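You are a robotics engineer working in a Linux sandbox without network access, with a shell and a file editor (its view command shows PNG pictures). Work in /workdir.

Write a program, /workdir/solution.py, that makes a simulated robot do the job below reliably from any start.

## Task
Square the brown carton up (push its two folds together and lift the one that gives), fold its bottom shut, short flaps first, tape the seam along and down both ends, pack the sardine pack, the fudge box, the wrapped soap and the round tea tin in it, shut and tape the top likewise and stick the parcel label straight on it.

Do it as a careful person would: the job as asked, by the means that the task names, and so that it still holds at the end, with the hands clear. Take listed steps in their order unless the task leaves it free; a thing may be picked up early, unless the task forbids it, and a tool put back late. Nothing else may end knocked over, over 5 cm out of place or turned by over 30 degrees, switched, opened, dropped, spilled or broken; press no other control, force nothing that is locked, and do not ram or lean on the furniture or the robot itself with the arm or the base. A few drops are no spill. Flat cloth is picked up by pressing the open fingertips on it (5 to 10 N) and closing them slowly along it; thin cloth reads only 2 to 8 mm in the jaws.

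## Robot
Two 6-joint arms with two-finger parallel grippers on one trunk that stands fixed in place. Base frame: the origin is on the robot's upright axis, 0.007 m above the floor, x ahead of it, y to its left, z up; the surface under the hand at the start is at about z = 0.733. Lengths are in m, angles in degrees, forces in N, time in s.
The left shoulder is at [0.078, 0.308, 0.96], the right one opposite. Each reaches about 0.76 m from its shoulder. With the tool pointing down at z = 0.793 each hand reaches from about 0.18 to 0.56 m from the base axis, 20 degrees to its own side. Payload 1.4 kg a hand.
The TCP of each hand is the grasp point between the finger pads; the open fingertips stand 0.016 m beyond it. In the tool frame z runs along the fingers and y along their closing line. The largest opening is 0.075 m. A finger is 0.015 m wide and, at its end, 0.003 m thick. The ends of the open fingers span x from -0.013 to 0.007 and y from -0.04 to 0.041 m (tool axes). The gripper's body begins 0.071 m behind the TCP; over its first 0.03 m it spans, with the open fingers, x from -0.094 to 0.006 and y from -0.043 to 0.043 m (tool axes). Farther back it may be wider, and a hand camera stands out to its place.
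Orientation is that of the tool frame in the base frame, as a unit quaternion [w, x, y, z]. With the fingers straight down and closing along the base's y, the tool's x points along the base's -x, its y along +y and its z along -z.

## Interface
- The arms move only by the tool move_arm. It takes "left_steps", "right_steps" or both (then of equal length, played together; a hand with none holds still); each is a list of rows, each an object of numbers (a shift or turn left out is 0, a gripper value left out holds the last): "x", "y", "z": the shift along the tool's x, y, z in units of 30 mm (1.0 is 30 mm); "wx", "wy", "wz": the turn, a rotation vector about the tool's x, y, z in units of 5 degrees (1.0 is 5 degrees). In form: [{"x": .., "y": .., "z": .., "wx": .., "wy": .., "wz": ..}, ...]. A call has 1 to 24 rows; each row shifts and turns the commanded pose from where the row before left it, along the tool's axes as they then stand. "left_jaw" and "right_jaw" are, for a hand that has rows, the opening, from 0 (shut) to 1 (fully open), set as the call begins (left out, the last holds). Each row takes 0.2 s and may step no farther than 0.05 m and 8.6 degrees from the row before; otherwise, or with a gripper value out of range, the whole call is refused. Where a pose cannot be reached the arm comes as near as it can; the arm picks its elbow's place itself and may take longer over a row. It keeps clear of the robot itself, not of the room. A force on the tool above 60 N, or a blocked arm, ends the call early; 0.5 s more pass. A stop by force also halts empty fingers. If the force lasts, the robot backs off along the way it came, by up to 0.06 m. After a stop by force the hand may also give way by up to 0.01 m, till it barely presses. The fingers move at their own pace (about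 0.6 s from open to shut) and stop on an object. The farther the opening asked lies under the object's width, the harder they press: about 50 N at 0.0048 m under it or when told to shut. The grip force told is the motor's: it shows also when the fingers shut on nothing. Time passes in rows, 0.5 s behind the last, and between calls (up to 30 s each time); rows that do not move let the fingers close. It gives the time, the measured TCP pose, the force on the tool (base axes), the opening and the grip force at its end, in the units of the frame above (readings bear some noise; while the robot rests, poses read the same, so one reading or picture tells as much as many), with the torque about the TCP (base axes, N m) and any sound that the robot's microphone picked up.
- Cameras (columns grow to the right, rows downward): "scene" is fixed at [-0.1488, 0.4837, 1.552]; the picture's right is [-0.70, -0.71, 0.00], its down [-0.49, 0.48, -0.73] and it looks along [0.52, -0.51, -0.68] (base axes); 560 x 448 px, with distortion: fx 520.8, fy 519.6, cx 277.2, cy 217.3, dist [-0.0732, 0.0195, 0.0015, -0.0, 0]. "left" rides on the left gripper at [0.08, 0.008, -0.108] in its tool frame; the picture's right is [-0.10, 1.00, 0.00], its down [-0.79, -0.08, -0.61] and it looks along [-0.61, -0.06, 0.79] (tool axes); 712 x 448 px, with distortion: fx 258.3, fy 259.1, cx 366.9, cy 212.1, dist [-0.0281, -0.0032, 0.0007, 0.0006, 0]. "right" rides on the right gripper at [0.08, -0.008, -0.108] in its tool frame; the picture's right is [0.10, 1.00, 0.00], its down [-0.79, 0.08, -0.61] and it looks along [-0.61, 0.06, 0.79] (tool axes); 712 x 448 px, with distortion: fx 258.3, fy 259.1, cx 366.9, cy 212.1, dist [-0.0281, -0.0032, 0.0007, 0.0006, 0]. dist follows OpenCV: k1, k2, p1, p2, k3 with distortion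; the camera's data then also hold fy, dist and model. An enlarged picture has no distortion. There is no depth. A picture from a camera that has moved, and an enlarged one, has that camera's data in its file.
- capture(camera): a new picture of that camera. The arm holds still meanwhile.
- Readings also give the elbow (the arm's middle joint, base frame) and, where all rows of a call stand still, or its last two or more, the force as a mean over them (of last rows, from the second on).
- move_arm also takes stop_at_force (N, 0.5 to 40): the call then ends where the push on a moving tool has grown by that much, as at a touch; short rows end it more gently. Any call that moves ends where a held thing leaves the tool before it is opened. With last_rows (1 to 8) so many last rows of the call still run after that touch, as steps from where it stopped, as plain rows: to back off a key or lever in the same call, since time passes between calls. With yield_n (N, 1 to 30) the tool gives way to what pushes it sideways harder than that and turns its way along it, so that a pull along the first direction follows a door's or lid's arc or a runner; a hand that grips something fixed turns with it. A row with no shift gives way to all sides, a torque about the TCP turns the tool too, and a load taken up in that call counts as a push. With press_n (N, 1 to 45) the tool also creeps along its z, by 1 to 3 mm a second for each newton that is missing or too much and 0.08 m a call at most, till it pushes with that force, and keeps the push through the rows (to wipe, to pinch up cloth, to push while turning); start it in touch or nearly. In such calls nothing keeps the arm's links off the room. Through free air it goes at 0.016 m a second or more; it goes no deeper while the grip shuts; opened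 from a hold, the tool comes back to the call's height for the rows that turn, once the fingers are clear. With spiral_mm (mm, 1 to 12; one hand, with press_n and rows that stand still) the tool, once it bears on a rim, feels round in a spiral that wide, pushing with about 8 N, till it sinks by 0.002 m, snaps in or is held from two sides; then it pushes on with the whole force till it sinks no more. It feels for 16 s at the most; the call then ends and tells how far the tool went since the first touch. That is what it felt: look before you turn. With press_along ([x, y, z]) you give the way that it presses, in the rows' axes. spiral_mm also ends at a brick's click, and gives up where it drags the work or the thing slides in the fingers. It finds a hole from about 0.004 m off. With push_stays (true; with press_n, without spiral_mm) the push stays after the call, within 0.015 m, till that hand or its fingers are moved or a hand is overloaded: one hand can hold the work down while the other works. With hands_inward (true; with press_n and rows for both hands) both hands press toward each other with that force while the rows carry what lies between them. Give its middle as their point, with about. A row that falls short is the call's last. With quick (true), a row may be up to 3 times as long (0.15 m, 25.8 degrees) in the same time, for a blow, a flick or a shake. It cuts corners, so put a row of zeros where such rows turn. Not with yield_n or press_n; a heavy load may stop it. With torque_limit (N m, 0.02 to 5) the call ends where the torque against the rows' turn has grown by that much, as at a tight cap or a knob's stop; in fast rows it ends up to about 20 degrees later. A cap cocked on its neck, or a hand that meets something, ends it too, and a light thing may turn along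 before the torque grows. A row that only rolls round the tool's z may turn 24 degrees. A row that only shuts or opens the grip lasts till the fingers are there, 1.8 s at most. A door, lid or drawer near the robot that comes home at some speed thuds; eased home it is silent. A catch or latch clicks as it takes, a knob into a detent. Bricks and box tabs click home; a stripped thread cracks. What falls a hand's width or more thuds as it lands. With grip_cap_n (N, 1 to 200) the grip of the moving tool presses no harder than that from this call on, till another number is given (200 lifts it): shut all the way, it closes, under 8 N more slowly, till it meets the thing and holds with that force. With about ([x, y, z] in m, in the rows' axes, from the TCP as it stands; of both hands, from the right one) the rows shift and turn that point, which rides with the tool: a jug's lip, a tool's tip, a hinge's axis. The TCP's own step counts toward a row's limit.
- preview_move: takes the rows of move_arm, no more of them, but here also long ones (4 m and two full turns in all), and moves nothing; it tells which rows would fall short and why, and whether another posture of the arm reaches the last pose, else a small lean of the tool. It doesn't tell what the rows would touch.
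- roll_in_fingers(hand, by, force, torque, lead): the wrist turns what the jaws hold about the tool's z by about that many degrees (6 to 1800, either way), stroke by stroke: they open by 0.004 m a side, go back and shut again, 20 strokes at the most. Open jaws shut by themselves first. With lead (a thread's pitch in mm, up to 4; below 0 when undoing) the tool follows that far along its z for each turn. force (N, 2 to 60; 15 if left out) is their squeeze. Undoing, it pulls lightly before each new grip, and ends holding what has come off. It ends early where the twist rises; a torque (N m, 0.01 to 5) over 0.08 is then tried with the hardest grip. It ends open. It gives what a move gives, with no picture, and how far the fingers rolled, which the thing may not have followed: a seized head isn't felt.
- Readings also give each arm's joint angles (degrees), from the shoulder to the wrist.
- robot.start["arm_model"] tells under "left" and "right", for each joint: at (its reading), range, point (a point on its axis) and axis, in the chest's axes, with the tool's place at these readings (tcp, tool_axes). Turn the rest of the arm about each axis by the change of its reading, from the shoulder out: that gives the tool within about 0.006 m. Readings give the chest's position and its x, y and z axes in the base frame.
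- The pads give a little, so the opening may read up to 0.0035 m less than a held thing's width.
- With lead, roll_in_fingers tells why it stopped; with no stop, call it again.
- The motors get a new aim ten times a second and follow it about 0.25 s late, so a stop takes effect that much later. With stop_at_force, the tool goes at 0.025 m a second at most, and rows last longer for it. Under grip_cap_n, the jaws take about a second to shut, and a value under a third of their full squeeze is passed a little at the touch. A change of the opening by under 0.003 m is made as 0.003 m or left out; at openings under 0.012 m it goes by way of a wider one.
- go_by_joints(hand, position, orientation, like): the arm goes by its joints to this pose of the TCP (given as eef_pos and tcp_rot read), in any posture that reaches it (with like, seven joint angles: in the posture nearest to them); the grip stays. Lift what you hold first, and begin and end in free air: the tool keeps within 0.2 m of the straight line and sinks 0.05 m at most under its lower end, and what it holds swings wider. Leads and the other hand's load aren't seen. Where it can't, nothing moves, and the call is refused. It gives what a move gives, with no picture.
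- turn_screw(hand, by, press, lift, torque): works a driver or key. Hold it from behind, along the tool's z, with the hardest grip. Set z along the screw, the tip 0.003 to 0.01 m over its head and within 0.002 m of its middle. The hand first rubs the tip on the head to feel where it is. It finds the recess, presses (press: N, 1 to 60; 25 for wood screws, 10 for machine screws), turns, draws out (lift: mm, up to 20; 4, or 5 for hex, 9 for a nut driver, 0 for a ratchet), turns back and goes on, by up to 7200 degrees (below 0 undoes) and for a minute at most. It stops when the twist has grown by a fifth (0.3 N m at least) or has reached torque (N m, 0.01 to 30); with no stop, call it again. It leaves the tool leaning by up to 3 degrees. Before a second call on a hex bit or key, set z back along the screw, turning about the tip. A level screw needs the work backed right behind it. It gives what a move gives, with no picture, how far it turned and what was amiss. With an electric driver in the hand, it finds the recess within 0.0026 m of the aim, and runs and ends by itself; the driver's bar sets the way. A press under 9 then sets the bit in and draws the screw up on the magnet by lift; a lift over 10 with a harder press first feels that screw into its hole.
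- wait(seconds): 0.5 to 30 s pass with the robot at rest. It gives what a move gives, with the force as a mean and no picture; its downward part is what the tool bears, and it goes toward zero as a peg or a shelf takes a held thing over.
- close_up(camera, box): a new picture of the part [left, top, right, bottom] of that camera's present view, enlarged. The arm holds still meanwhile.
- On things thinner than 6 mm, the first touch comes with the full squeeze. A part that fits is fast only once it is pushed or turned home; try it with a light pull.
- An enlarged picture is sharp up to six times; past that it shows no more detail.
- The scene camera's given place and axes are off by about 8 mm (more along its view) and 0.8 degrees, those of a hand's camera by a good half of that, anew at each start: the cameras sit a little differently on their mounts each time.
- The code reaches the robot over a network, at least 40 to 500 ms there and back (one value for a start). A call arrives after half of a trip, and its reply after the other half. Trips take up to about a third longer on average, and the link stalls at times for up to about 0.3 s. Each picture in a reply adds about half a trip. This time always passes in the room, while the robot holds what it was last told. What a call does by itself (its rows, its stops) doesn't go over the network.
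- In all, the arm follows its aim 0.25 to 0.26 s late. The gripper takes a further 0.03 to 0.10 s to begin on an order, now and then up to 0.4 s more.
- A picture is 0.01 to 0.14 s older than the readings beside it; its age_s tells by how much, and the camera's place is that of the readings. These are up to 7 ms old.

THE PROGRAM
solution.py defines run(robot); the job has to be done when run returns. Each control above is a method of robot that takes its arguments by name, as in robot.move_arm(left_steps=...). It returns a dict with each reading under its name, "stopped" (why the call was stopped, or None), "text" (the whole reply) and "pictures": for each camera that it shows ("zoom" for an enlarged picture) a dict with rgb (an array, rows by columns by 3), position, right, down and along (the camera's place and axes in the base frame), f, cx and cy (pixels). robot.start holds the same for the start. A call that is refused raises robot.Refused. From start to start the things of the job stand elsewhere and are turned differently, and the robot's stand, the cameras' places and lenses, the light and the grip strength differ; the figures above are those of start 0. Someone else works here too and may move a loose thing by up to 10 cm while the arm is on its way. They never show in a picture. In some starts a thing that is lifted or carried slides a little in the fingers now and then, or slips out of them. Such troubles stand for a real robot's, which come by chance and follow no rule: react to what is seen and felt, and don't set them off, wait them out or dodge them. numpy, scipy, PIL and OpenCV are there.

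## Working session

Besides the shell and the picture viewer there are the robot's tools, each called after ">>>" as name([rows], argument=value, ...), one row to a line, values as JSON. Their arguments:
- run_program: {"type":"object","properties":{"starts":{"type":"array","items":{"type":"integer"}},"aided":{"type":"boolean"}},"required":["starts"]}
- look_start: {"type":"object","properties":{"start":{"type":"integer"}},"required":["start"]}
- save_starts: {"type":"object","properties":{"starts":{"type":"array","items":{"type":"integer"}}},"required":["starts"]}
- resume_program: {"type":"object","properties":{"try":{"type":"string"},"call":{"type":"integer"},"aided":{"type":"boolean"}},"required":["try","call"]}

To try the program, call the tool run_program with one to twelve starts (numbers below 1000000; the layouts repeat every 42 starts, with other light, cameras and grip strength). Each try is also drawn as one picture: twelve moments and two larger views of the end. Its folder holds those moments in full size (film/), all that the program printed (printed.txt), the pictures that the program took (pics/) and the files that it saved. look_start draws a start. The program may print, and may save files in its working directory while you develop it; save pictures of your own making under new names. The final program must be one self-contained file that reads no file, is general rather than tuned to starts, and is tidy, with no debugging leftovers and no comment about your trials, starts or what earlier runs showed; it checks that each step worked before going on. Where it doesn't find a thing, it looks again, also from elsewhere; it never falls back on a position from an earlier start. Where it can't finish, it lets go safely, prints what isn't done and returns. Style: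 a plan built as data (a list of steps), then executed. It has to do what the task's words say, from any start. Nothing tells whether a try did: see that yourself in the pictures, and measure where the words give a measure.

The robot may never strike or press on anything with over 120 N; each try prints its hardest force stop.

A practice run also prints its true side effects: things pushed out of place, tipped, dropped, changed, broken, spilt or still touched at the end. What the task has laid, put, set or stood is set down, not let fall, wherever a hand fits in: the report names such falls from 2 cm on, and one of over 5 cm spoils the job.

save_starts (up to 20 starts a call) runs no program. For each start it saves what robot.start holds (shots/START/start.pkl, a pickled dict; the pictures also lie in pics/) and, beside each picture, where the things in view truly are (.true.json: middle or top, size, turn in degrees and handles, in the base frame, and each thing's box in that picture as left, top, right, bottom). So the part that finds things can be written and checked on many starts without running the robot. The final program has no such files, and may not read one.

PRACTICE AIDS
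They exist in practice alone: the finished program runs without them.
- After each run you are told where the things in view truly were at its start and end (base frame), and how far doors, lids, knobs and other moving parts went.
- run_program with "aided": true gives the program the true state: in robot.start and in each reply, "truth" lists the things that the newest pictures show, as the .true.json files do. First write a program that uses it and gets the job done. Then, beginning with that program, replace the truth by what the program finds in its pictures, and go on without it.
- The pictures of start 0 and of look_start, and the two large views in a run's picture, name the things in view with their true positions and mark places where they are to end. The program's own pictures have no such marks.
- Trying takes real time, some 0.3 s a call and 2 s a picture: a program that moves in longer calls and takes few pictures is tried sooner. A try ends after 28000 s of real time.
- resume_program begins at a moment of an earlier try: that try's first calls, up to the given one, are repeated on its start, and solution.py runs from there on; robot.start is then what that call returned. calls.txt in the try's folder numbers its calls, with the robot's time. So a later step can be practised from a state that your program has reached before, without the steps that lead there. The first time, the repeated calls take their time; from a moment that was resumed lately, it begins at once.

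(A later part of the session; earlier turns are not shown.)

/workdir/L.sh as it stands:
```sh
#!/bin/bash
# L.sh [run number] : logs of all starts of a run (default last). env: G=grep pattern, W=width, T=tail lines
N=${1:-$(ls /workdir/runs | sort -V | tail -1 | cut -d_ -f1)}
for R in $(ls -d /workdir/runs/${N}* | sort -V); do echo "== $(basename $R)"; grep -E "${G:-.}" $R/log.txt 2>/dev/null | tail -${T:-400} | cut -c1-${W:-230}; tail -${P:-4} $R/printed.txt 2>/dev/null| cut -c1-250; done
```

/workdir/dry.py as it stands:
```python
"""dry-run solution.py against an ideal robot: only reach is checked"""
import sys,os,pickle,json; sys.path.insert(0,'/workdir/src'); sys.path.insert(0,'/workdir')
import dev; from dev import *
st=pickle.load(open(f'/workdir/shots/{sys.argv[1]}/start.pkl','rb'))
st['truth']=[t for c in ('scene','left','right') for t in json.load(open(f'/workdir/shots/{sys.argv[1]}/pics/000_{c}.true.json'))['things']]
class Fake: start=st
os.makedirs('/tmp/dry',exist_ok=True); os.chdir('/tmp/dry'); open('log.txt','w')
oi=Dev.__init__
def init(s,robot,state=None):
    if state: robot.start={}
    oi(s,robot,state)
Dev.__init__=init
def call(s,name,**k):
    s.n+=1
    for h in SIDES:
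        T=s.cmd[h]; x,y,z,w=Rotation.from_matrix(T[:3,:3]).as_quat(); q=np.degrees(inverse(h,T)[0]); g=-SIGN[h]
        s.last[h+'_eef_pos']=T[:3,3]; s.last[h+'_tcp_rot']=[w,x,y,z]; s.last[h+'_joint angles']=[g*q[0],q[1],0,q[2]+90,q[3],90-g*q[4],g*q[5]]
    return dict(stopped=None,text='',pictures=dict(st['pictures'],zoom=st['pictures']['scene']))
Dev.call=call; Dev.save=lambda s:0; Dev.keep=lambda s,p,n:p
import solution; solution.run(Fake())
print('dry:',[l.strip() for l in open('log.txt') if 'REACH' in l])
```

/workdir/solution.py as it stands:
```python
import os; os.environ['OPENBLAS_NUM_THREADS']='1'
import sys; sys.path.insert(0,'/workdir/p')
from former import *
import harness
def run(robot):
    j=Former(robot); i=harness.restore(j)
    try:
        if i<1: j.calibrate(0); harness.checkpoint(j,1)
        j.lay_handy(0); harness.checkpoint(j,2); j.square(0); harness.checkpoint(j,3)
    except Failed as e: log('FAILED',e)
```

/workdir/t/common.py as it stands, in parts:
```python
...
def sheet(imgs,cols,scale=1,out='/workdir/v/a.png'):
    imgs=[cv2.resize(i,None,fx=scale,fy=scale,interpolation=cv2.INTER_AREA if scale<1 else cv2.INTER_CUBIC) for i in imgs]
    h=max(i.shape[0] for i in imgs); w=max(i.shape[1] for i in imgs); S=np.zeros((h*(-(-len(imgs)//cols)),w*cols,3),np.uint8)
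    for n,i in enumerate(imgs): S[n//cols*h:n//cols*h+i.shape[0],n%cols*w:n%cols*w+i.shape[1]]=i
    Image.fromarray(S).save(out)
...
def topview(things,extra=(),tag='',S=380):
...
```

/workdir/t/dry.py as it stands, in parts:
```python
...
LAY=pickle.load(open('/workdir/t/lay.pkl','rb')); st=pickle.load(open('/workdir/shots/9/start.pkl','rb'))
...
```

```bash
cd /workdir; ls src t ck runs | head -150
```

```text
ck:
k_126.1_32_72_-17_16.pkl
k_79.1_63_-3_-37_0.pkl
k_79.2_63_-2_-53_-2.pkl
k_80.1_41_6_-38_0.pkl
k_81.5_15_5_-52_-2.pkl
k_81.6_41_6_-52_-1.pkl
k_82.8_41_6_-71_10.pkl

runs:
002_start4
003_start4
004_start4
005_start9
006_start9
007_start9
008_start9
009_start9
010_start9
011_start4
012_start4
013_start4
014_start4
015_start4
016_start4
017_start4
018_start9
019_start9
020_start9
021_start9
022_start0
022_start1
022_start10
022_start11
022_start16
022_start18
022_start2
022_start3
022_start5
022_start6
022_start7
022_start8
023_start9
024_start9
025_start9
026_start9
027_start9
028_start9
029_start9
030_start9
031_start9
032_start9
033_start9
034_start9
035_start9
036_start9
037_start9
038_start9
039_start9
040_start9
041_start9
042_start9
043_start9
044_start9
045_start11
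045_start16
045_start9
046_start0
046_start5
046_start9
047_start10
047_start16
047_start2

src:
__pycache__
body.py
dev.py
kin.py
plan.py
tp.py

t:
cal.pkl
cal1.py
cal2.py
cal3.pkl
cal3.py
cal4.py
cal5.py
cal6.py
cal7.py
col.py
common.py
crop.py
dims.py
dry.py
fr.py
lay.pkl
lf.py
mklay.py
s0.py
```

```bash
cd /workdir && cat src/plan.py | sed -n 1,400p
```

```text
"""development planner on top of Dev"""
from dev import *
from body import *
def shortfall(d,k,Q,boxes,touch=(),opening=None,held=(),other=True):
    """how badly each joint vector lacks clearance (0 good, 1 touching)"""
    if opening is None: opening=d.last[k+'_grip_width']
    P,r=arm_balls(k,Q,opening,held)
    H=hand_balls(opening); far=np.ones(len(r)); far[:len(H)]=0.016-H[:,2]
    want=np.clip(0.3*far,0.002,0.025)
    bad=((1-(P[...,2]-r-d.zt)/want)*(far>0.01)).max(-1)
    for b in list(boxes)+TRUNK: bad=np.maximum(bad,(1-(box_distance(P,b)-r)/0.025).max(-1))
    for b in touch: bad=np.maximum(bad,((1-(box_distance(P,b)-r)/want)*(far>0.01)).max(-1))
    if other is not False:
        o=SIDES[k=='left']; qo=d.q(o) if other is True else inverse(o,other)[0]
        Po,ro=arm_balls(o,qo,d.last[o+'_grip_width'],getattr(d,'held',{}).get(o,())); m=r>0.006; mo=ro>0.006
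        D=np.linalg.norm(P[...,m,None,:]-Po[mo],axis=-1)-r[m,None]-ro[mo]
        bad=np.maximum(bad,1-D.min((-1,-2))/0.03)
    return np.maximum(bad,0)
def choose(d,k,pts,boxes,touch,turns=ANY_TURN,prefer=0,o=TIP,near=0.02,**kw):
    """one orientation for a fingertip stroke; touch = list (per point) of boxes"""
    cost=np.zeros(len(turns))+prefer; Q=[]; M=[]
    for p in pts:
        q,m=inverse(k,pose(p-turns@o,turns)); Q.append(q); M.append(m)
    m=np.min(M,0); cost+=np.maximum(0,1-m/20)**2*2+10*(m<2)+near*((Q[0]-d.q(k))**2).sum(-1)
    ix=np.argsort(cost)[:min(900,max(20,(m>0).sum()))]
    bad=np.max([shortfall(d,k,q[ix],boxes,t,**kw) for q,t in zip(Q,touch)],0)
    j=np.argmin(cost[ix]+3*bad**2); i=ix[j]
    log('   choose',k,'margin',m[i].round(),'bad',bad[j].round(2),'z',turns[i][:,2].round(2),'x',turns[i][:,0].round(2),'q',np.degrees(Q[0][i]).round())
    return turns[i]
def route(d,k,T,boxes,touch=(),**kw):
    a,b=inverse(k,d.cmd[k])[0],inverse(k,T)[0]; rng=np.random.default_rng(0)
    ends=shortfall(d,k,np.array([a,b]),boxes,touch,**kw)
    u=np.linspace(0,1,25)[:,None]
    allow=np.maximum(ends[0]*np.clip(1.3-4*u[:,0],0,1),ends[1]*np.clip(1.3-4*(1-u[:,0]),0,1))
    def paths(V): return a+u*(b-a)+3*u*(1-u)**2*V[:,None,0]+3*u*u*(1-u)*V[:,None,1]
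    def cost(V):
        Q=paths(V); bad=np.maximum(shortfall(d,k,Q,boxes,touch,**kw)-allow,0)
        lim=np.maximum(0,np.maximum(LOW[k]-Q,Q-HIGH[k])).sum((1,2))+np.maximum(0,np.abs(Q[...,4])-max(1.3,abs(a[4]),abs(b[4]))).sum(1)+np.maximum(0,np.radians(-70)-Q[...,2]).sum(1)
        return (bad**2).sum(1)*5+20*lim,np.linalg.norm(np.diff(Q,axis=1)*[1,1,1,.5,.5,.3],axis=2).sum(1)
    best=np.zeros((2,6))
    if cost(best[None])[0][0]>0.05:
        for it,s in enumerate((1,0.7,1,0.5,0.5,0.3,0.2,0.1)):
            V=best*rng.uniform(0.6,1,(80,1,1))+rng.normal(size=(80,2,6))*s*rng.uniform(0.2,1,(80,1,1)); V[0]=best
            c,l=cost(V); i=np.argmin(c+l); best=V[i]
            if c[i]<0.05 and it>2: break
        if c[i]>0.3: log('   route',k,'cost',c[i].round(2),l[i].round(2),ends.round(2))
    u=np.linspace(0,1,101)[:,None]; Q=paths(best[None])[0]; F=forward(k,Q)
    step=[max(g[0]/0.04,g[1]/8,np.abs(q1-q0).max()/0.2) for g,q0,q1 in zip(map(gap,F,F[1:]),Q,Q[1:])]; s=np.r_[0,np.cumsum(step)]
    u=np.interp(np.linspace(0,s[-1],int(s[-1]*1.02)+2)[1:],s,u[:,0])[:,None]
    return list(forward(k,paths(best[None])[0]))
def go(d,k,T,boxes,touch=(),jaw=None,**kw):
    if jaw is not None: kw['opening']=max(jaw*0.075,d.last[k+'_grip_width'])
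    return d.rows({k:route(d,k,T,list(boxes)+list(touch),**kw)},**({} if jaw is None else {k+'_jaw':jaw}))
def carton(d):
    """true pose, corner and flap angles"""
    T=d.T; ws=[(T[w+' wall']['n'],T[w+' wall']['now'] if w!='back' else 180-T[w+' wall']['now']) for w in ('left','right','back') if w+' wall' in T]
    corner=max(ws)[1]; flaps={(w,e):T[f'{w} {e} flap']['now'] for w in WALLS for e in ENDS if f'{w} {e} flap' in T}
    P=carton_plates(np.eye(4),corner,flaps); A=[];B=[];n=[]
    for k,(M,h) in P.items():
        name='brown carton' if k=='front' else k+' wall' if isinstance(k,str) else f'{k[0]} {k[1]} flap'
        if name in T: A.append(M[:3,3]);B.append(T[name]['centre']);n.append(T[name]['n'])
    m=np.array(n)==max(n); A=np.array(A)[m];B=np.array(B)[m]
    R=Rotation.align_vectors(B-B.mean(0),A-A.mean(0))[0].as_matrix()
    return pose(B.mean(0)-R@A.mean(0),R),corner,flaps
def state(d,tag=''):
    B,c,f=carton(d)
    log(d.n,tag,'t',round(d.last['time']),'B',((B[:3,3]-[0,0,d.zt])*1000).round(),'x',B[:3,0].round(2),'z',B[:3,2].round(2),'corner',c,'bot',[round(f.get((w,'bottom'),0)) for w in WALLS],'top',[round(f.get((w,'top'),0)) for w in WALLS])
    return B,c,f
def things(d,skip=()):
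    return [(pose(t['centre'],rot(Z,t['yaw'])),np.array(t['size'])/2) for n,t in d.T.items() if 'centre' in t and 'size' in t and n!='brown carton' and not any(s in n for s in skip)]
def plates(*a): return list(carton_plates(*a).values())
def track(d,k,cands,boxes,touch,prefer=None,start=0.02,**kw):
    """one pose per waypoint out of the candidates, by dynamic programming"""
    prev=d.q(k)[None]; total=np.zeros(1); back=[]; keep=[]; info=[]
    for i,(T,t) in enumerate(zip(cands,touch)):
        q,m=inverse(k,T); c=np.maximum(0,1-m/20)**2*2+10*(m<2)+(0 if prefer is None else prefer[i])
        ix=np.argsort(c)[:min(700,max(5,(m>0).sum()))]; q=q[ix]; bad=shortfall(d,k,q,boxes,t,**kw)
        D=(q*q).sum(1)[:,None]+(prev*prev).sum(1)-2*q@prev.T
        D=total+D*(3 if i else start); back.append(D.argmin(1)); total=D.min(1)+c[ix]+3*bad**2; prev=q; keep.append(T[ix]); info.append(np.c_[m[ix],bad])
    j=total.argmin(); out=[]; I=[]
    for b,T,f in zip(back[::-1],keep[::-1],info[::-1]): out.insert(0,T[j]); I.insert(0,f[j]); j=b[j]
    I=np.array(I); log('   track',k,'margins',I[:,0].round(),'bad',I[:,1].round(1),'z',out[0][:3,2].round(2),out[-1][:3,2].round(2))
    return out
def lathe(d,Bs,driver,wall,at=(0,0,0),opening=0.075,corner=90,flaps=None,boxes=()):
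    """poses for both hands; wall = unit vector (carton frame) of the left hand's wall"""
    n=np.array(wall,float); half=abs(n@[LENGTH,WIDTH,0])/2+0.002; spread=np.cross(Z,n); out={}
    touch=[plates(B,corner,flaps) for B in Bs]
    for k in SIDES:
        m=n*SIGN[k]; p=m*half+at
        if k==driver:
            R=np.concatenate([axes(-m,y=s*spread)@rot(Y,np.arange(-66,67,3)) for s in (1,-1)])
            out[k]=track(d,k,[B@pose(p-R@TIP,R) for B in Bs],boxes,touch,opening=opening,other=False)
        else:
            out[k]=track(d,k,[pose(apply(B,p)-ANY_TURN@TIP,ANY_TURN) for B in Bs],boxes,touch,prefer=[2*(1+ANY_TURN[:,:,2]@(B[:3,:3]@m))**2 for B in Bs],opening=0,other=False,start=0.3)
    return out
def pinch(F,lean,sgn,depth=0.02,off=0):
    return F@pose([off,0,FLAP/2-depth],rot(Y,lean)@axes(-Z,y=sgn*Y))
def cam_mount(k):
    s=SIGN[k]; return pose([0.08,0.008*s,-0.108],axes([-.61,-.06*s,.79],x=[-.1*s,1,0]))
def view(d,k,eye,at,off=15,boxes=(),**kw):
    """tool pose whose camera is at eye and sees 'at' off degrees above the picture's middle"""
    R=axes(np.array(at)-eye,X)@rot(Z,np.arange(0,360,5))@rot(X,-off)
    T=pose(eye,R)@inv(cam_mount(k)); q,m=inverse(k,T)
    i=np.argmax(np.minimum(m,20)-30*shortfall(d,k,q,boxes,**kw)**2-0.5*np.abs(q[:,5])); log('   view',k,m[i].round(),np.degrees(q[i]).round()); return T[i]
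def rigid(d,k,Bs,G,boxes,touch,prefer=0,near=0.02,quiet=False,**kw):
    """best of the grips G (object frame) for object poses Bs"""
    q,m=inverse(k,np.array(Bs)[:,None]@G); mm=m.min(0)
    cost=prefer+np.maximum(0,1-mm/20)**2*2+10*(mm<2)+near*((q[0]-d.q(k))**2).sum(-1)
    ix=np.argsort(cost)[:min(400,max(5,(mm>0).sum()))]
    bad=np.array([shortfall(d,k,q[i,ix],boxes,touch[i],**kw) for i in range(len(Bs))])
    c=cost[ix]+3*bad.max(0)**2; j=np.argmin(c); i=ix[j]
    if not quiet: log('   rigid',k,'m',m[:,i].round(),'bad',bad[:,j].round(1),'q',np.degrees(q[0,i]).round(),np.degrees(q[-1,i]).round(),'p',apply(G[i],TIP).round(3),'z',G[i][:3,2].round(2),'y',G[i][:3,1].round(2))
    return (G[i],c[j],mm[i]) if quiet else G[i]
def wall_grips(k,ats=((0,0,0),)):
    m=SIGN[k]*X; inc=np.r_[np.arange(-55,56,5)]
    R=(axes(-m,y=Y)@rot(Z,np.arange(0,360,10)))[:,None]@rot(Y,inc); R=R.reshape(-1,3,3)
    return np.concatenate([pose(m*(LENGTH/2+0.002)+np.array(a)-R@TIP,R) for a in ats])
def flap_grips(end,walls=WALLS,depth=0.012):
    P=carton_plates(np.eye(4))
    return np.array([pinch(P[w,end][0],lean,s,depth,off) for w in walls for lean in range(-70,71,10) for s in (1,-1) for off in np.linspace(-1,1,5)*(P[w,end][1][0]-0.035)])
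def best(d,k,Ts,boxes,touch,openings,prefer=0,near=0.0,free=(),others=None,**kw):
    """Ts[waypoint,candidate]; at waypoints in 'free' the touch boxes count as full obstacles"""
    q,m=inverse(k,np.array(Ts)); mm=m.min(0)
    cost=prefer+np.maximum(0,1-mm/20)**2*2+10*(mm<2)+near*((q[0]-d.q(k))**2).sum(-1)
    ix=np.argsort(cost)[:min(400,max(5,(mm>0).sum()))]
    bad=np.array([shortfall(d,k,q[i,ix],boxes+touch[i]*(i in free),touch[i]*(i not in free),opening=openings[i],**(kw if others is None else dict(kw,other=others[i]))) for i in range(len(q))])
    c=cost[ix]+3*bad.max(0)**2; j=np.argmin(c); i=ix[j]
    return c[j],i,m[:,i].round(),bad[:,j].round(1),np.degrees(q[:,i]).round()
def stand_plan(d,k,B,goal,W,c=90,wall='back',b0=-25):
    key=(wall,'bottom'); zt=d.zt
    par=[(lean,s,off) for lean in range(-60,61,10) for s in (1,-1) for off in (-.05,-.025,0,.025,.05)]
    G=np.array([pinch(np.eye(4),l,s,0.018,o) for l,s,o in par])
    Bs=[B]+[pose([*blend(B,goal,min(1,a/45))[:2,3],zt+h],blend(B,goal,a/90)[:3,:3]) for a,h in ((20,.135),(45,.17),(70,.17),(90,.15),(90,.134))]
    Ps=[carton_plates(b,c,{key:a*b0}) for b,a in zip(Bs,(1,.8,.6,.3,0,0))]
    T=[P[key][0]@G for P in Ps]; P0=carton_plates(B,c)
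    T0=pose((P0[key][0]@G)[:,:3,3],T[0][:,:3,:3]); pre=pose(-0.045*B[:3,2])@T0@pose(-0.025*Z)
    Ts=np.array([pre,T0]+T)
    r=best(d,k,Ts,W,[list(P0.values())]*2+[[p for n,p in P.items() if n!=key] for P in Ps],[.075,.075]+[.004]*6,prefer=np.array([abs(p[2])*3+(p[0]/100)**2 for p in par]),free=(0,),other=False)
    return r+(par[r[1]],Ts[:,r[1]])
def relocate(d,goal,end='bottom'):
    B,c,f=carton(d); P=carton_plates(np.eye(4),c,f); opts=[]
    for w in ('left','right'):
        G=np.array([pinch(P[w,end][0],l,s,0.022) for l in range(-40,41,10) for s in (1,-1)])
        for k in SIDES:
            Bs=[B,B,pose(0.015*Z)@B,pose(0.015*Z)@goal,goal,goal]; Ts=np.array([b@G for b in Bs]); Ts[[0,-1]]=pose(0.03*Z)@Ts[[0,-1]]@pose(-0.035*Z)
            r=best(d,k,Ts,d.W,[[p for n,p in carton_plates(b,c,f).items() if n!=(w,end)] for b in Bs],[.06]*6,near=0.01); opts.append((r[0],k,w,r[2],r[3],Ts[:,r[1]]))
    o=min(opts,key=lambda o:o[0]); log('relocate',o[:5]); k=o[1]; T=o[5]
    go(d,k,T[0],d.W,plates(B,c,f),jaw=0.9); jsettle(d,k,T[0],1); d.move(**{k:T[1]}); d.jaw(k,0,2)
    d.move(**{k:list(T[2:5])}); d.jaw(k,0.9,2); d.move(**{k:T[5]}); state(d,'relocated')
def on_flap(B,c,key,a,r=0.06,off=0.0,out=0.002):
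    F=carton_plates(B,c,{key:a})[key][0]; return apply(F,[off,out,r-FLAP/2]),F[:3,1]
def touching(plate,p,R,opening=0.0):
    """tool poses with the tip over p, backed off along the plate's normal till the hand just touches it"""
    F,half=plate; H=hand_balls(opening); T=pose(p-R@TIP,R)
    L=(H[:,:3]@np.swapaxes(R,-1,-2)+T[...,None,:3,3]-F[:3,3])@F[:3,:3]
    over=(np.abs(L[...,0])<half[0]+0.004)&(np.abs(L[...,2])<half[2]+0.006)
    back=np.where(over,half[1]+H[:,3]-L[...,1],0).max(-1)
    T[...,:3,3]+=back[...,None]*F[:3,1]
    return T,back
def face(P,key,way):
    F,h=P[key]; return (F if way>0 else F@pose(R=rot(Z,180))),h
def fold_plan(d,k,B,c,key,states,way,r=0.062,offs=(0,),turns=ANY_TURN,opening=0.0,prefer=0,**kw):
    """states: flap dicts along the stroke; first returned pose is the approach"""
    R=np.concatenate([turns]*len(offs)); off=np.repeat(offs,len(turns)); Ts=[]; backs=[]; touch=[]
    for f in states:
        P=carton_plates(B,c,f); F,h=face(P,key,way)
        T,b=touching((F,h),apply(F,[0,0.002,r-FLAP/2])+off[:,None]*F[:3,0]*np.sign(F[1,0]+1e-9),R,opening)
        if not Ts: Ts.append(pose(0.03*F[:3,1])@T); touch.append(list(P.values()))
        Ts.append(T); backs.append(b); touch.append([p for n,p in P.items() if n!=key])
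    res=best(d,k,Ts,d.W,touch,[opening]*len(Ts),prefer=(np.max(backs,0)/0.02)**2+np.abs(off)*2+np.tile(prefer+np.zeros(len(turns)),len(offs)),near=0.005,**kw); i=res[1]
    log('   fold',k,key,res[0].round(2),res[2],res[3],'z',R[i][:,2].round(2),'x',R[i][:,0].round(2),'off',off[i],'back',(np.array(backs)[:,i]*1000).round(),res[4][0])
    return np.array(Ts)[:,i],res[0]
def servo(d,goals,cap=0.07,**kw):
    """move on, keeping what the command leads the hand by"""
    C={}
    for k,T in goals.items():
        lead=inverse(k,d.cmd[k])[0]-d.q(k); g=gap(d.cmd[k],d.pose(k))[0]
        C[k]=forward(k,np.clip(inverse(k,T)[0]+lead*min(1,cap/max(g,1e-6)),LOW[k],HIGH[k]))
    return d.move(**C,**kw)
def swing(d,walls,end,A,way,B=None,hold=0,stay=False):
    b,c,f=carton(d); B=b if B is None else B
    S=[{**f,**{(w,end):(f[w,end] if a is None else a) for w in walls}} for a in [None]+list(A)]; opts=[]
    for ws in ([walls,walls[::-1]] if 'back' in walls else [sorted(walls,key=lambda w:-carton_plates(B)[w][0][1,3])]):
        lean=lambda k:2*np.maximum(0,0.45+SIGN[k]*ANY_TURN[:,1,2])**2*('back' in walls)*5
        L,c1=fold_plan(d,'left',B,c,(ws[0],end),S,way,other=False,prefer=lean('left'),offs=(0.01,) if 'back' in walls else (0,))
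        R,c2=fold_plan(d,'right',B,c,(ws[1],end),S,way,others=L,prefer=lean('right'),offs=(-0.01,) if 'back' in walls else (0,))
        opts.append((c1+c2,ws,dict(left=L,right=R)))
    _,ws,H=min(opts,key=lambda o:o[0]); d.H=H
    for k in SIDES:
        go(d,k,pose(0.045*Z)@H[k][0],d.W,plates(B,c,f),jaw=0)
    d.move(**{k:H[k][0] for k in SIDES}); state(d,'near')
    for i,a in enumerate([0]+list(A)):
        servo(d,{k:H[k][i+1] for k in SIDES},v=0.1); state(d,a); log('      felt',felt(d,'left').round(),felt(d,'right').round(),'err',[((d.pose(k)-H[k][i+1])[:3,3]*1000).round() for k in SIDES])
    servo(d,{k:H[k][-1] for k in SIDES},v=0.1)
    if hold: d.call('wait',seconds=hold); d.save()
    state(d,'held')
    if stay: return
    j=max(1,len(A)-1)
    d.move(**{k:[H[k][j],pose(0.06*Z)@H[k][j]] for k in SIDES},v=0.1); state(d,'free')
```

```bash
cd /workdir && cat src/tp.py; cat t/dry.py; cat t/common.py
```

```text
from plan import *
class Taper:
    def __init__(s,d,B=None,end=-1):
        s.d=d; B=carton(d)[0] if B is None else B; s.GT=d.GT; s.RO=inv(s.GT)[:3,3]; s.COM=apply(inv(s.GT),[-0.115,0.045,0])
        s.t=unit(B[:3,0]*[1,1,0]); s.l=np.cross(Z,s.t); s.top=apply(B,[0,0,0.0545*end]); s.off=np.zeros(3)
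    def at(s,u,h,al,F=(0,0)): return loads('right',pose(s.top+s.off+u*s.t+h*Z,rot(s.l,-al)@axes(s.l,-Z))@s.GT,[(4*Z,s.COM),(F[0]*s.t+F[1]*Z,s.RO)])
    def mv(s,u,h,al,F=(0,0),v=0.08,**k):
        d=s.d; d.move(right=s.at(u,h,al,F),v=v,**k); s.tell((u,h,al,F))
    def tell(s,tag):
        d=s.d; p=apply(d.pose('right'),s.RO)-s.top; G=d.pose('right')@inv(s.GT); f=felt(d,'right',s.RO); A=np.array([s.t,s.l,Z])
        g=d.T['blue tape gun']; e=np.array(g['centre'])-apply(G,[-.1405,.0495,0]); e2=np.array(g.get('handles',[[0,0,0]])[0])-apply(G,[-.234,.0326,0])
        log(tag,'roller',(A@p*1000).round(),'al',round(math.degrees(math.atan2(G[:3,0]@s.t,-G[2,0]))),'F',(A@f).round(1),'true+',(A@(2.5*e-1.5*e2)*1000).round(),'box',(A@(apply(carton(d)[0],[0,0,-.0545])-s.top)*1000).round())
def putback(d,look=True):
    g=pickle.load(open('/workdir/runs/034_start9/st131.pkl','rb'))['T']['blue tape gun']
    G=pose(g['centre'],rot(Z,g['yaw']))@pose([0.1405,-0.0495,0])
    GT=d.GT; T=G@pose([-.195,.031,0],rot(Z,3))@pose([.195,-.031,0])@GT; COM=apply(inv(GT),[-0.115,0.045,0])
    L=lambda h,w=5:loads('right',pose(h*Z)@T,[(w*Z,COM)])
    d.move(right=L(0.08),joint=True); d.move(right=L(0.0,2),v=0.05); d.move(right=L(0.0,0),v=0.05); d.jaw('right',0.7,3); d.move(right=L(0.08,0))
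    B,c,f=carton(d); p=apply(B,[-0.122,0,-0.02]); W=d.W
    go(d,'right',view(d,'right',p-0.16*B[:3,0]+0.12*Z-0.04*B[:3,1],p,boxes=W+plates(B,c,f)),W,plates(B,c,f)); d.cap('right')
def squeeze(d,Bs,F=12,op=0.075,ats=((0,0,0.015),)):
    B,c,f=carton(d); G={}; touch=[plates(b,c,f) for b in Bs]
    for k in SIDES: G[k]=rigid(d,k,Bs,wall_grips(k,ats),d.W,touch,opening=op,other=False,prefer=1.0*(1+SIGN[k]*wall_grips(k,ats)[:,0,2]))
    out=lambda b,k,s:b@pose(SIGN[k]*s*X)@G[k]
    for k in SIDES: go(d,k,out(B,k,0.05),d.W,plates(B,c,f),jaw=op/0.075); jsettle(d,k,out(B,k,0.02),2)
    servo(d,{k:out(B,k,-0.002) for k in SIDES}); state(d,'touch')
    P=lambda b:{k:push(k,b@G[k],-SIGN[k]*F*b[:3,0]) for k in SIDES}
    for b in Bs:
        d.move(**P(b),v=0.08,w=25); Bn=state(d)[0]; log('    want',(b[:3,3]*1000).round(),b[:3,2].round(2),'tips',[(apply(inv(Bn)@d.pose(k),TIP)*1000).round() for k in SIDES],[felt(d,k).round() for k in SIDES])
    d.move(**{k:[out(Bs[-1],k,0),out(Bs[-1],k,0.04)] for k in SIDES},v=0.06); state(d,'free')
def roll(d,B,goal,n=6,lift=0.02):
    Bs=[B]
    for u in np.linspace(0,1,n+1):
        b=blend(B,goal,u); low=apply(b,[[0,y,z] for y in (-.09,.09) for z in (-.055,.136)])[:,2].min(); b[2,3]+=d.zt+lift-low; Bs.append(b)
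    return Bs+[pose(-lift*Z)@b]
def hang(d,at,path,F=9):
    """path: list of (shift of the pivot, yaw)"""
    B,c,f=carton(d); R={}; p0=apply(B,[0,*at]); ax=B[:3,0]
    pt=lambda k,s,y,o=0:p0+s+rot(Z,y)@ax*SIGN[k]*(0.124+o)
    for k in SIDES:
        R[k]=choose(d,k,[pt(k,s,y) for s,y in path],d.W,[plates(pose(p0+s,rot(Z,y))@pose(-p0)@B,c,f) for s,y in path],prefer=2*(0.7+SIGN[k]*ANY_TURN[:,:,2]@ax)**2)
        go(d,k,tip(pt(k,0,0,0.05),R[k]),d.W,plates(B,c,f),jaw=0); jsettle(d,k,tip(pt(k,0,0,0.02),R[k]),2)
    servo(d,{k:tip(pt(k,0,0),R[k]) for k in SIDES}); state(d,'touch')
    for s,y in path:
        d.move(**{k:push(k,tip(pt(k,s,y),R[k]),-SIGN[k]*F*rot(Z,y)@ax) for k in SIDES},v=0.05); Bn=state(d)[0]
        log('     tips',[(apply(inv(Bn)@d.pose(k),TIP)*1000).round() for k in SIDES],[felt(d,k).round() for k in SIDES])
    d.move(**{k:[tip(pt(k,s,y,o),R[k]) for o in (0,0.04)] for k in SIDES},v=0.06); state(d,'free')
from common import *
from survey import *
import copy
LAY=pickle.load(open('/workdir/t/lay.pkl','rb')); st=pickle.load(open('/workdir/shots/9/start.pkl','rb'))
def make(cls,n):
    class Fake:
        start=st; Refused=KeyError; t=0
        def move_arm(s,**k):
            s.t+=.7+.2*max([len(b) for a,b in k.items() if 'steps' in a]+[0]); r=dict(j.reply,stopped=None,text='',time=s.t)
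            for h in SIDES:
                T=AS_READ[h].forward(j.aim[h]); r[h+'_eef_pos']=T[:3,3]; r[h+'_tcp_rot']=np.roll(Rotation.from_matrix(T[:3,:3]).as_quat(),1)
                if h+'_jaw' in k: r[h+'_grip_width']=k[h+'_jaw']*.075
            return r
        wait=move_arm
    class Dry(cls):
        def shoot(s,*a,**k): pass
        def watch(s,*g,**k):
            if g: s.things['carton']=g[0]
            return s.carton
        def locate(s,name,*a,**k): return s.things[name]
    j=Dry(Fake()); j.table,j.things=copy.deepcopy(LAY[n]); j.home=dict(j.things)
    feet=corners([s for s in j.solids() if s.colour]); j.free=cv2.convexHull(feet[feet[:,2]<j.table+.02,:2].astype(np.float32))[:,0].astype(float)
    j.step_back(); return j
import sys,glob,pickle,time,json; sys.path.insert(0,'/workdir/p')
from models import *
from PIL import Image
np.set_printoptions(precision=4, suppress=True, linewidth=190)
def eye_of(p): return pose(p['position'],axes(p['along'],p['right']))
def draw(view,eye,solids,blockers=(),col=(0,255,0),img=None,spacing=0.006):
    img=view.rgb.copy() if img is None else img
    img[view.clear<0.5]=img[view.clear<0.5]*[1,1,0.6]+[0,0,70]
    P,o,w,inner=outline(view,eye,solids,list(blockers),spacing)
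    for (u,v),i in zip(view.project(P,eye),inner): cv2.circle(img,(int(u*16),int(v*16)),12,(255,255,0) if i else col,-1,cv2.LINE_AA,4)
    return img
def sheet(imgs,cols,scale=1,out='/workdir/v/a.png'):
    imgs=[cv2.resize(i,None,fx=scale,fy=scale,interpolation=cv2.INTER_AREA if scale<1 else cv2.INTER_CUBIC) for i in imgs]
    h=max(i.shape[0] for i in imgs); w=max(i.shape[1] for i in imgs); S=np.zeros((h*(-(-len(imgs)//cols)),w*cols,3),np.uint8)
    for n,i in enumerate(imgs): S[n//cols*h:n//cols*h+i.shape[0],n%cols*w:n%cols*w+i.shape[1]]=i
    Image.fromarray(S).save(out)
def text(img,s): cv2.putText(img,s,(5,25),0,0.8,(255,255,255),2); return img
def lumps_of(last,cam): return [l for k in SIDES for l in arm_lumps(k,joints_from_reading(k,last[k+'_joint angles']),last[k+'_grip_width'],k==cam)]
def topview(things,extra=(),tag='',S=380):
    img=np.full((int(.9*S),int(1.4*S),3),245,np.uint8); px=lambda P:(np.c_[.48-P[:,1],.95-P[:,0]]*S).astype(np.int32)
    for k in SIDES:
        for r in (.02,.5): cv2.circle(img,tuple(int(a) for a in px(SHOULDER[k][None])[0]),int(r*S),(190,190,190),1)
    cv2.line(img,(0,int(.79*S)),(999,int(.79*S)),(150,150,150),1)
    C={'card':(170,120,60),'yellow':(220,190,0),'purple':(120,40,150),'pink':(240,130,160),'green':(30,130,50),'orange':(240,130,0),'blue':(30,80,200),'white':(0,170,170),'dark':(0,0,0),None:(150,150,150)}
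    for s in [s for n,t in things.items() for s in shape(n,t)]+list(extra):
        P=apply(s.pose,PRISMS[s.sides][1].reshape(-1,3)*s.half); cv2.polylines(img,[cv2.convexHull(px(P))],True,C.get(s.colour,s.colour),1,cv2.LINE_AA)
    cv2.putText(img,tag,(5,22),0,0.7,(0,0,0),2); return img
```

View /workdir/start0/pics/000_scene.png

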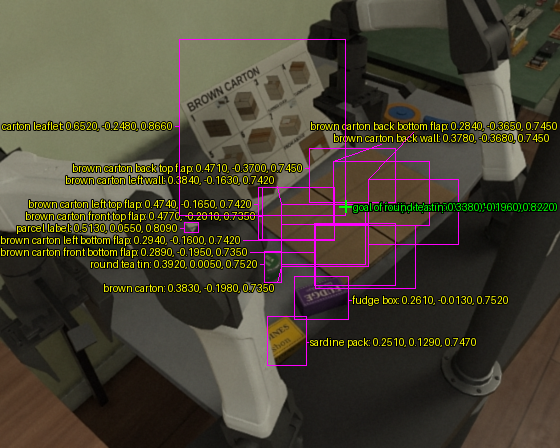

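```bash
cd /workdir/t && cat > tv.py <<'E'
from dry import *
sheet([topview(LAY[n][1],tag=str(n),S=330) for n in sorted(LAY)][:12],3)
print(sorted(LAY))
E
python3 tv.py; grep -n "" /workdir/runs/047_start2/calls.txt | sed -n 40,50p | cut -c1-150; G=STEP ../L.sh 047
```

```text
[0, 1, 2, 3, 5, 6, 7, 8, 9, 10, 11, 16, 18]
40:40 76.1 s move_arm
41:41 79.1 s move_arm
42:42 79.3 s close_up
43:43 79.7 s capture
44:44 98.9 s capture
45:45 99.3 s capture
46:46 99.7 s close_up
47:47 100.6 s capture
48:48 101.0 s capture
49:49 101.5 s close_up
50:50 105.8 s move_arm
== 047_start2
43 STEP 1  | sim 79 wall 81 cpu 23
46 STEP 2  | sim 79 wall 92 cpu 23
== 047_start10
45 STEP 1  | sim 83 wall 84 cpu 24
== 047_start16
46 STEP 1  | sim 79 wall 84 cpu 23
49 STEP 2  | sim 79 wall 95 cpu 23
73 STEP 3  | sim 126 wall 121 cpu 24
```

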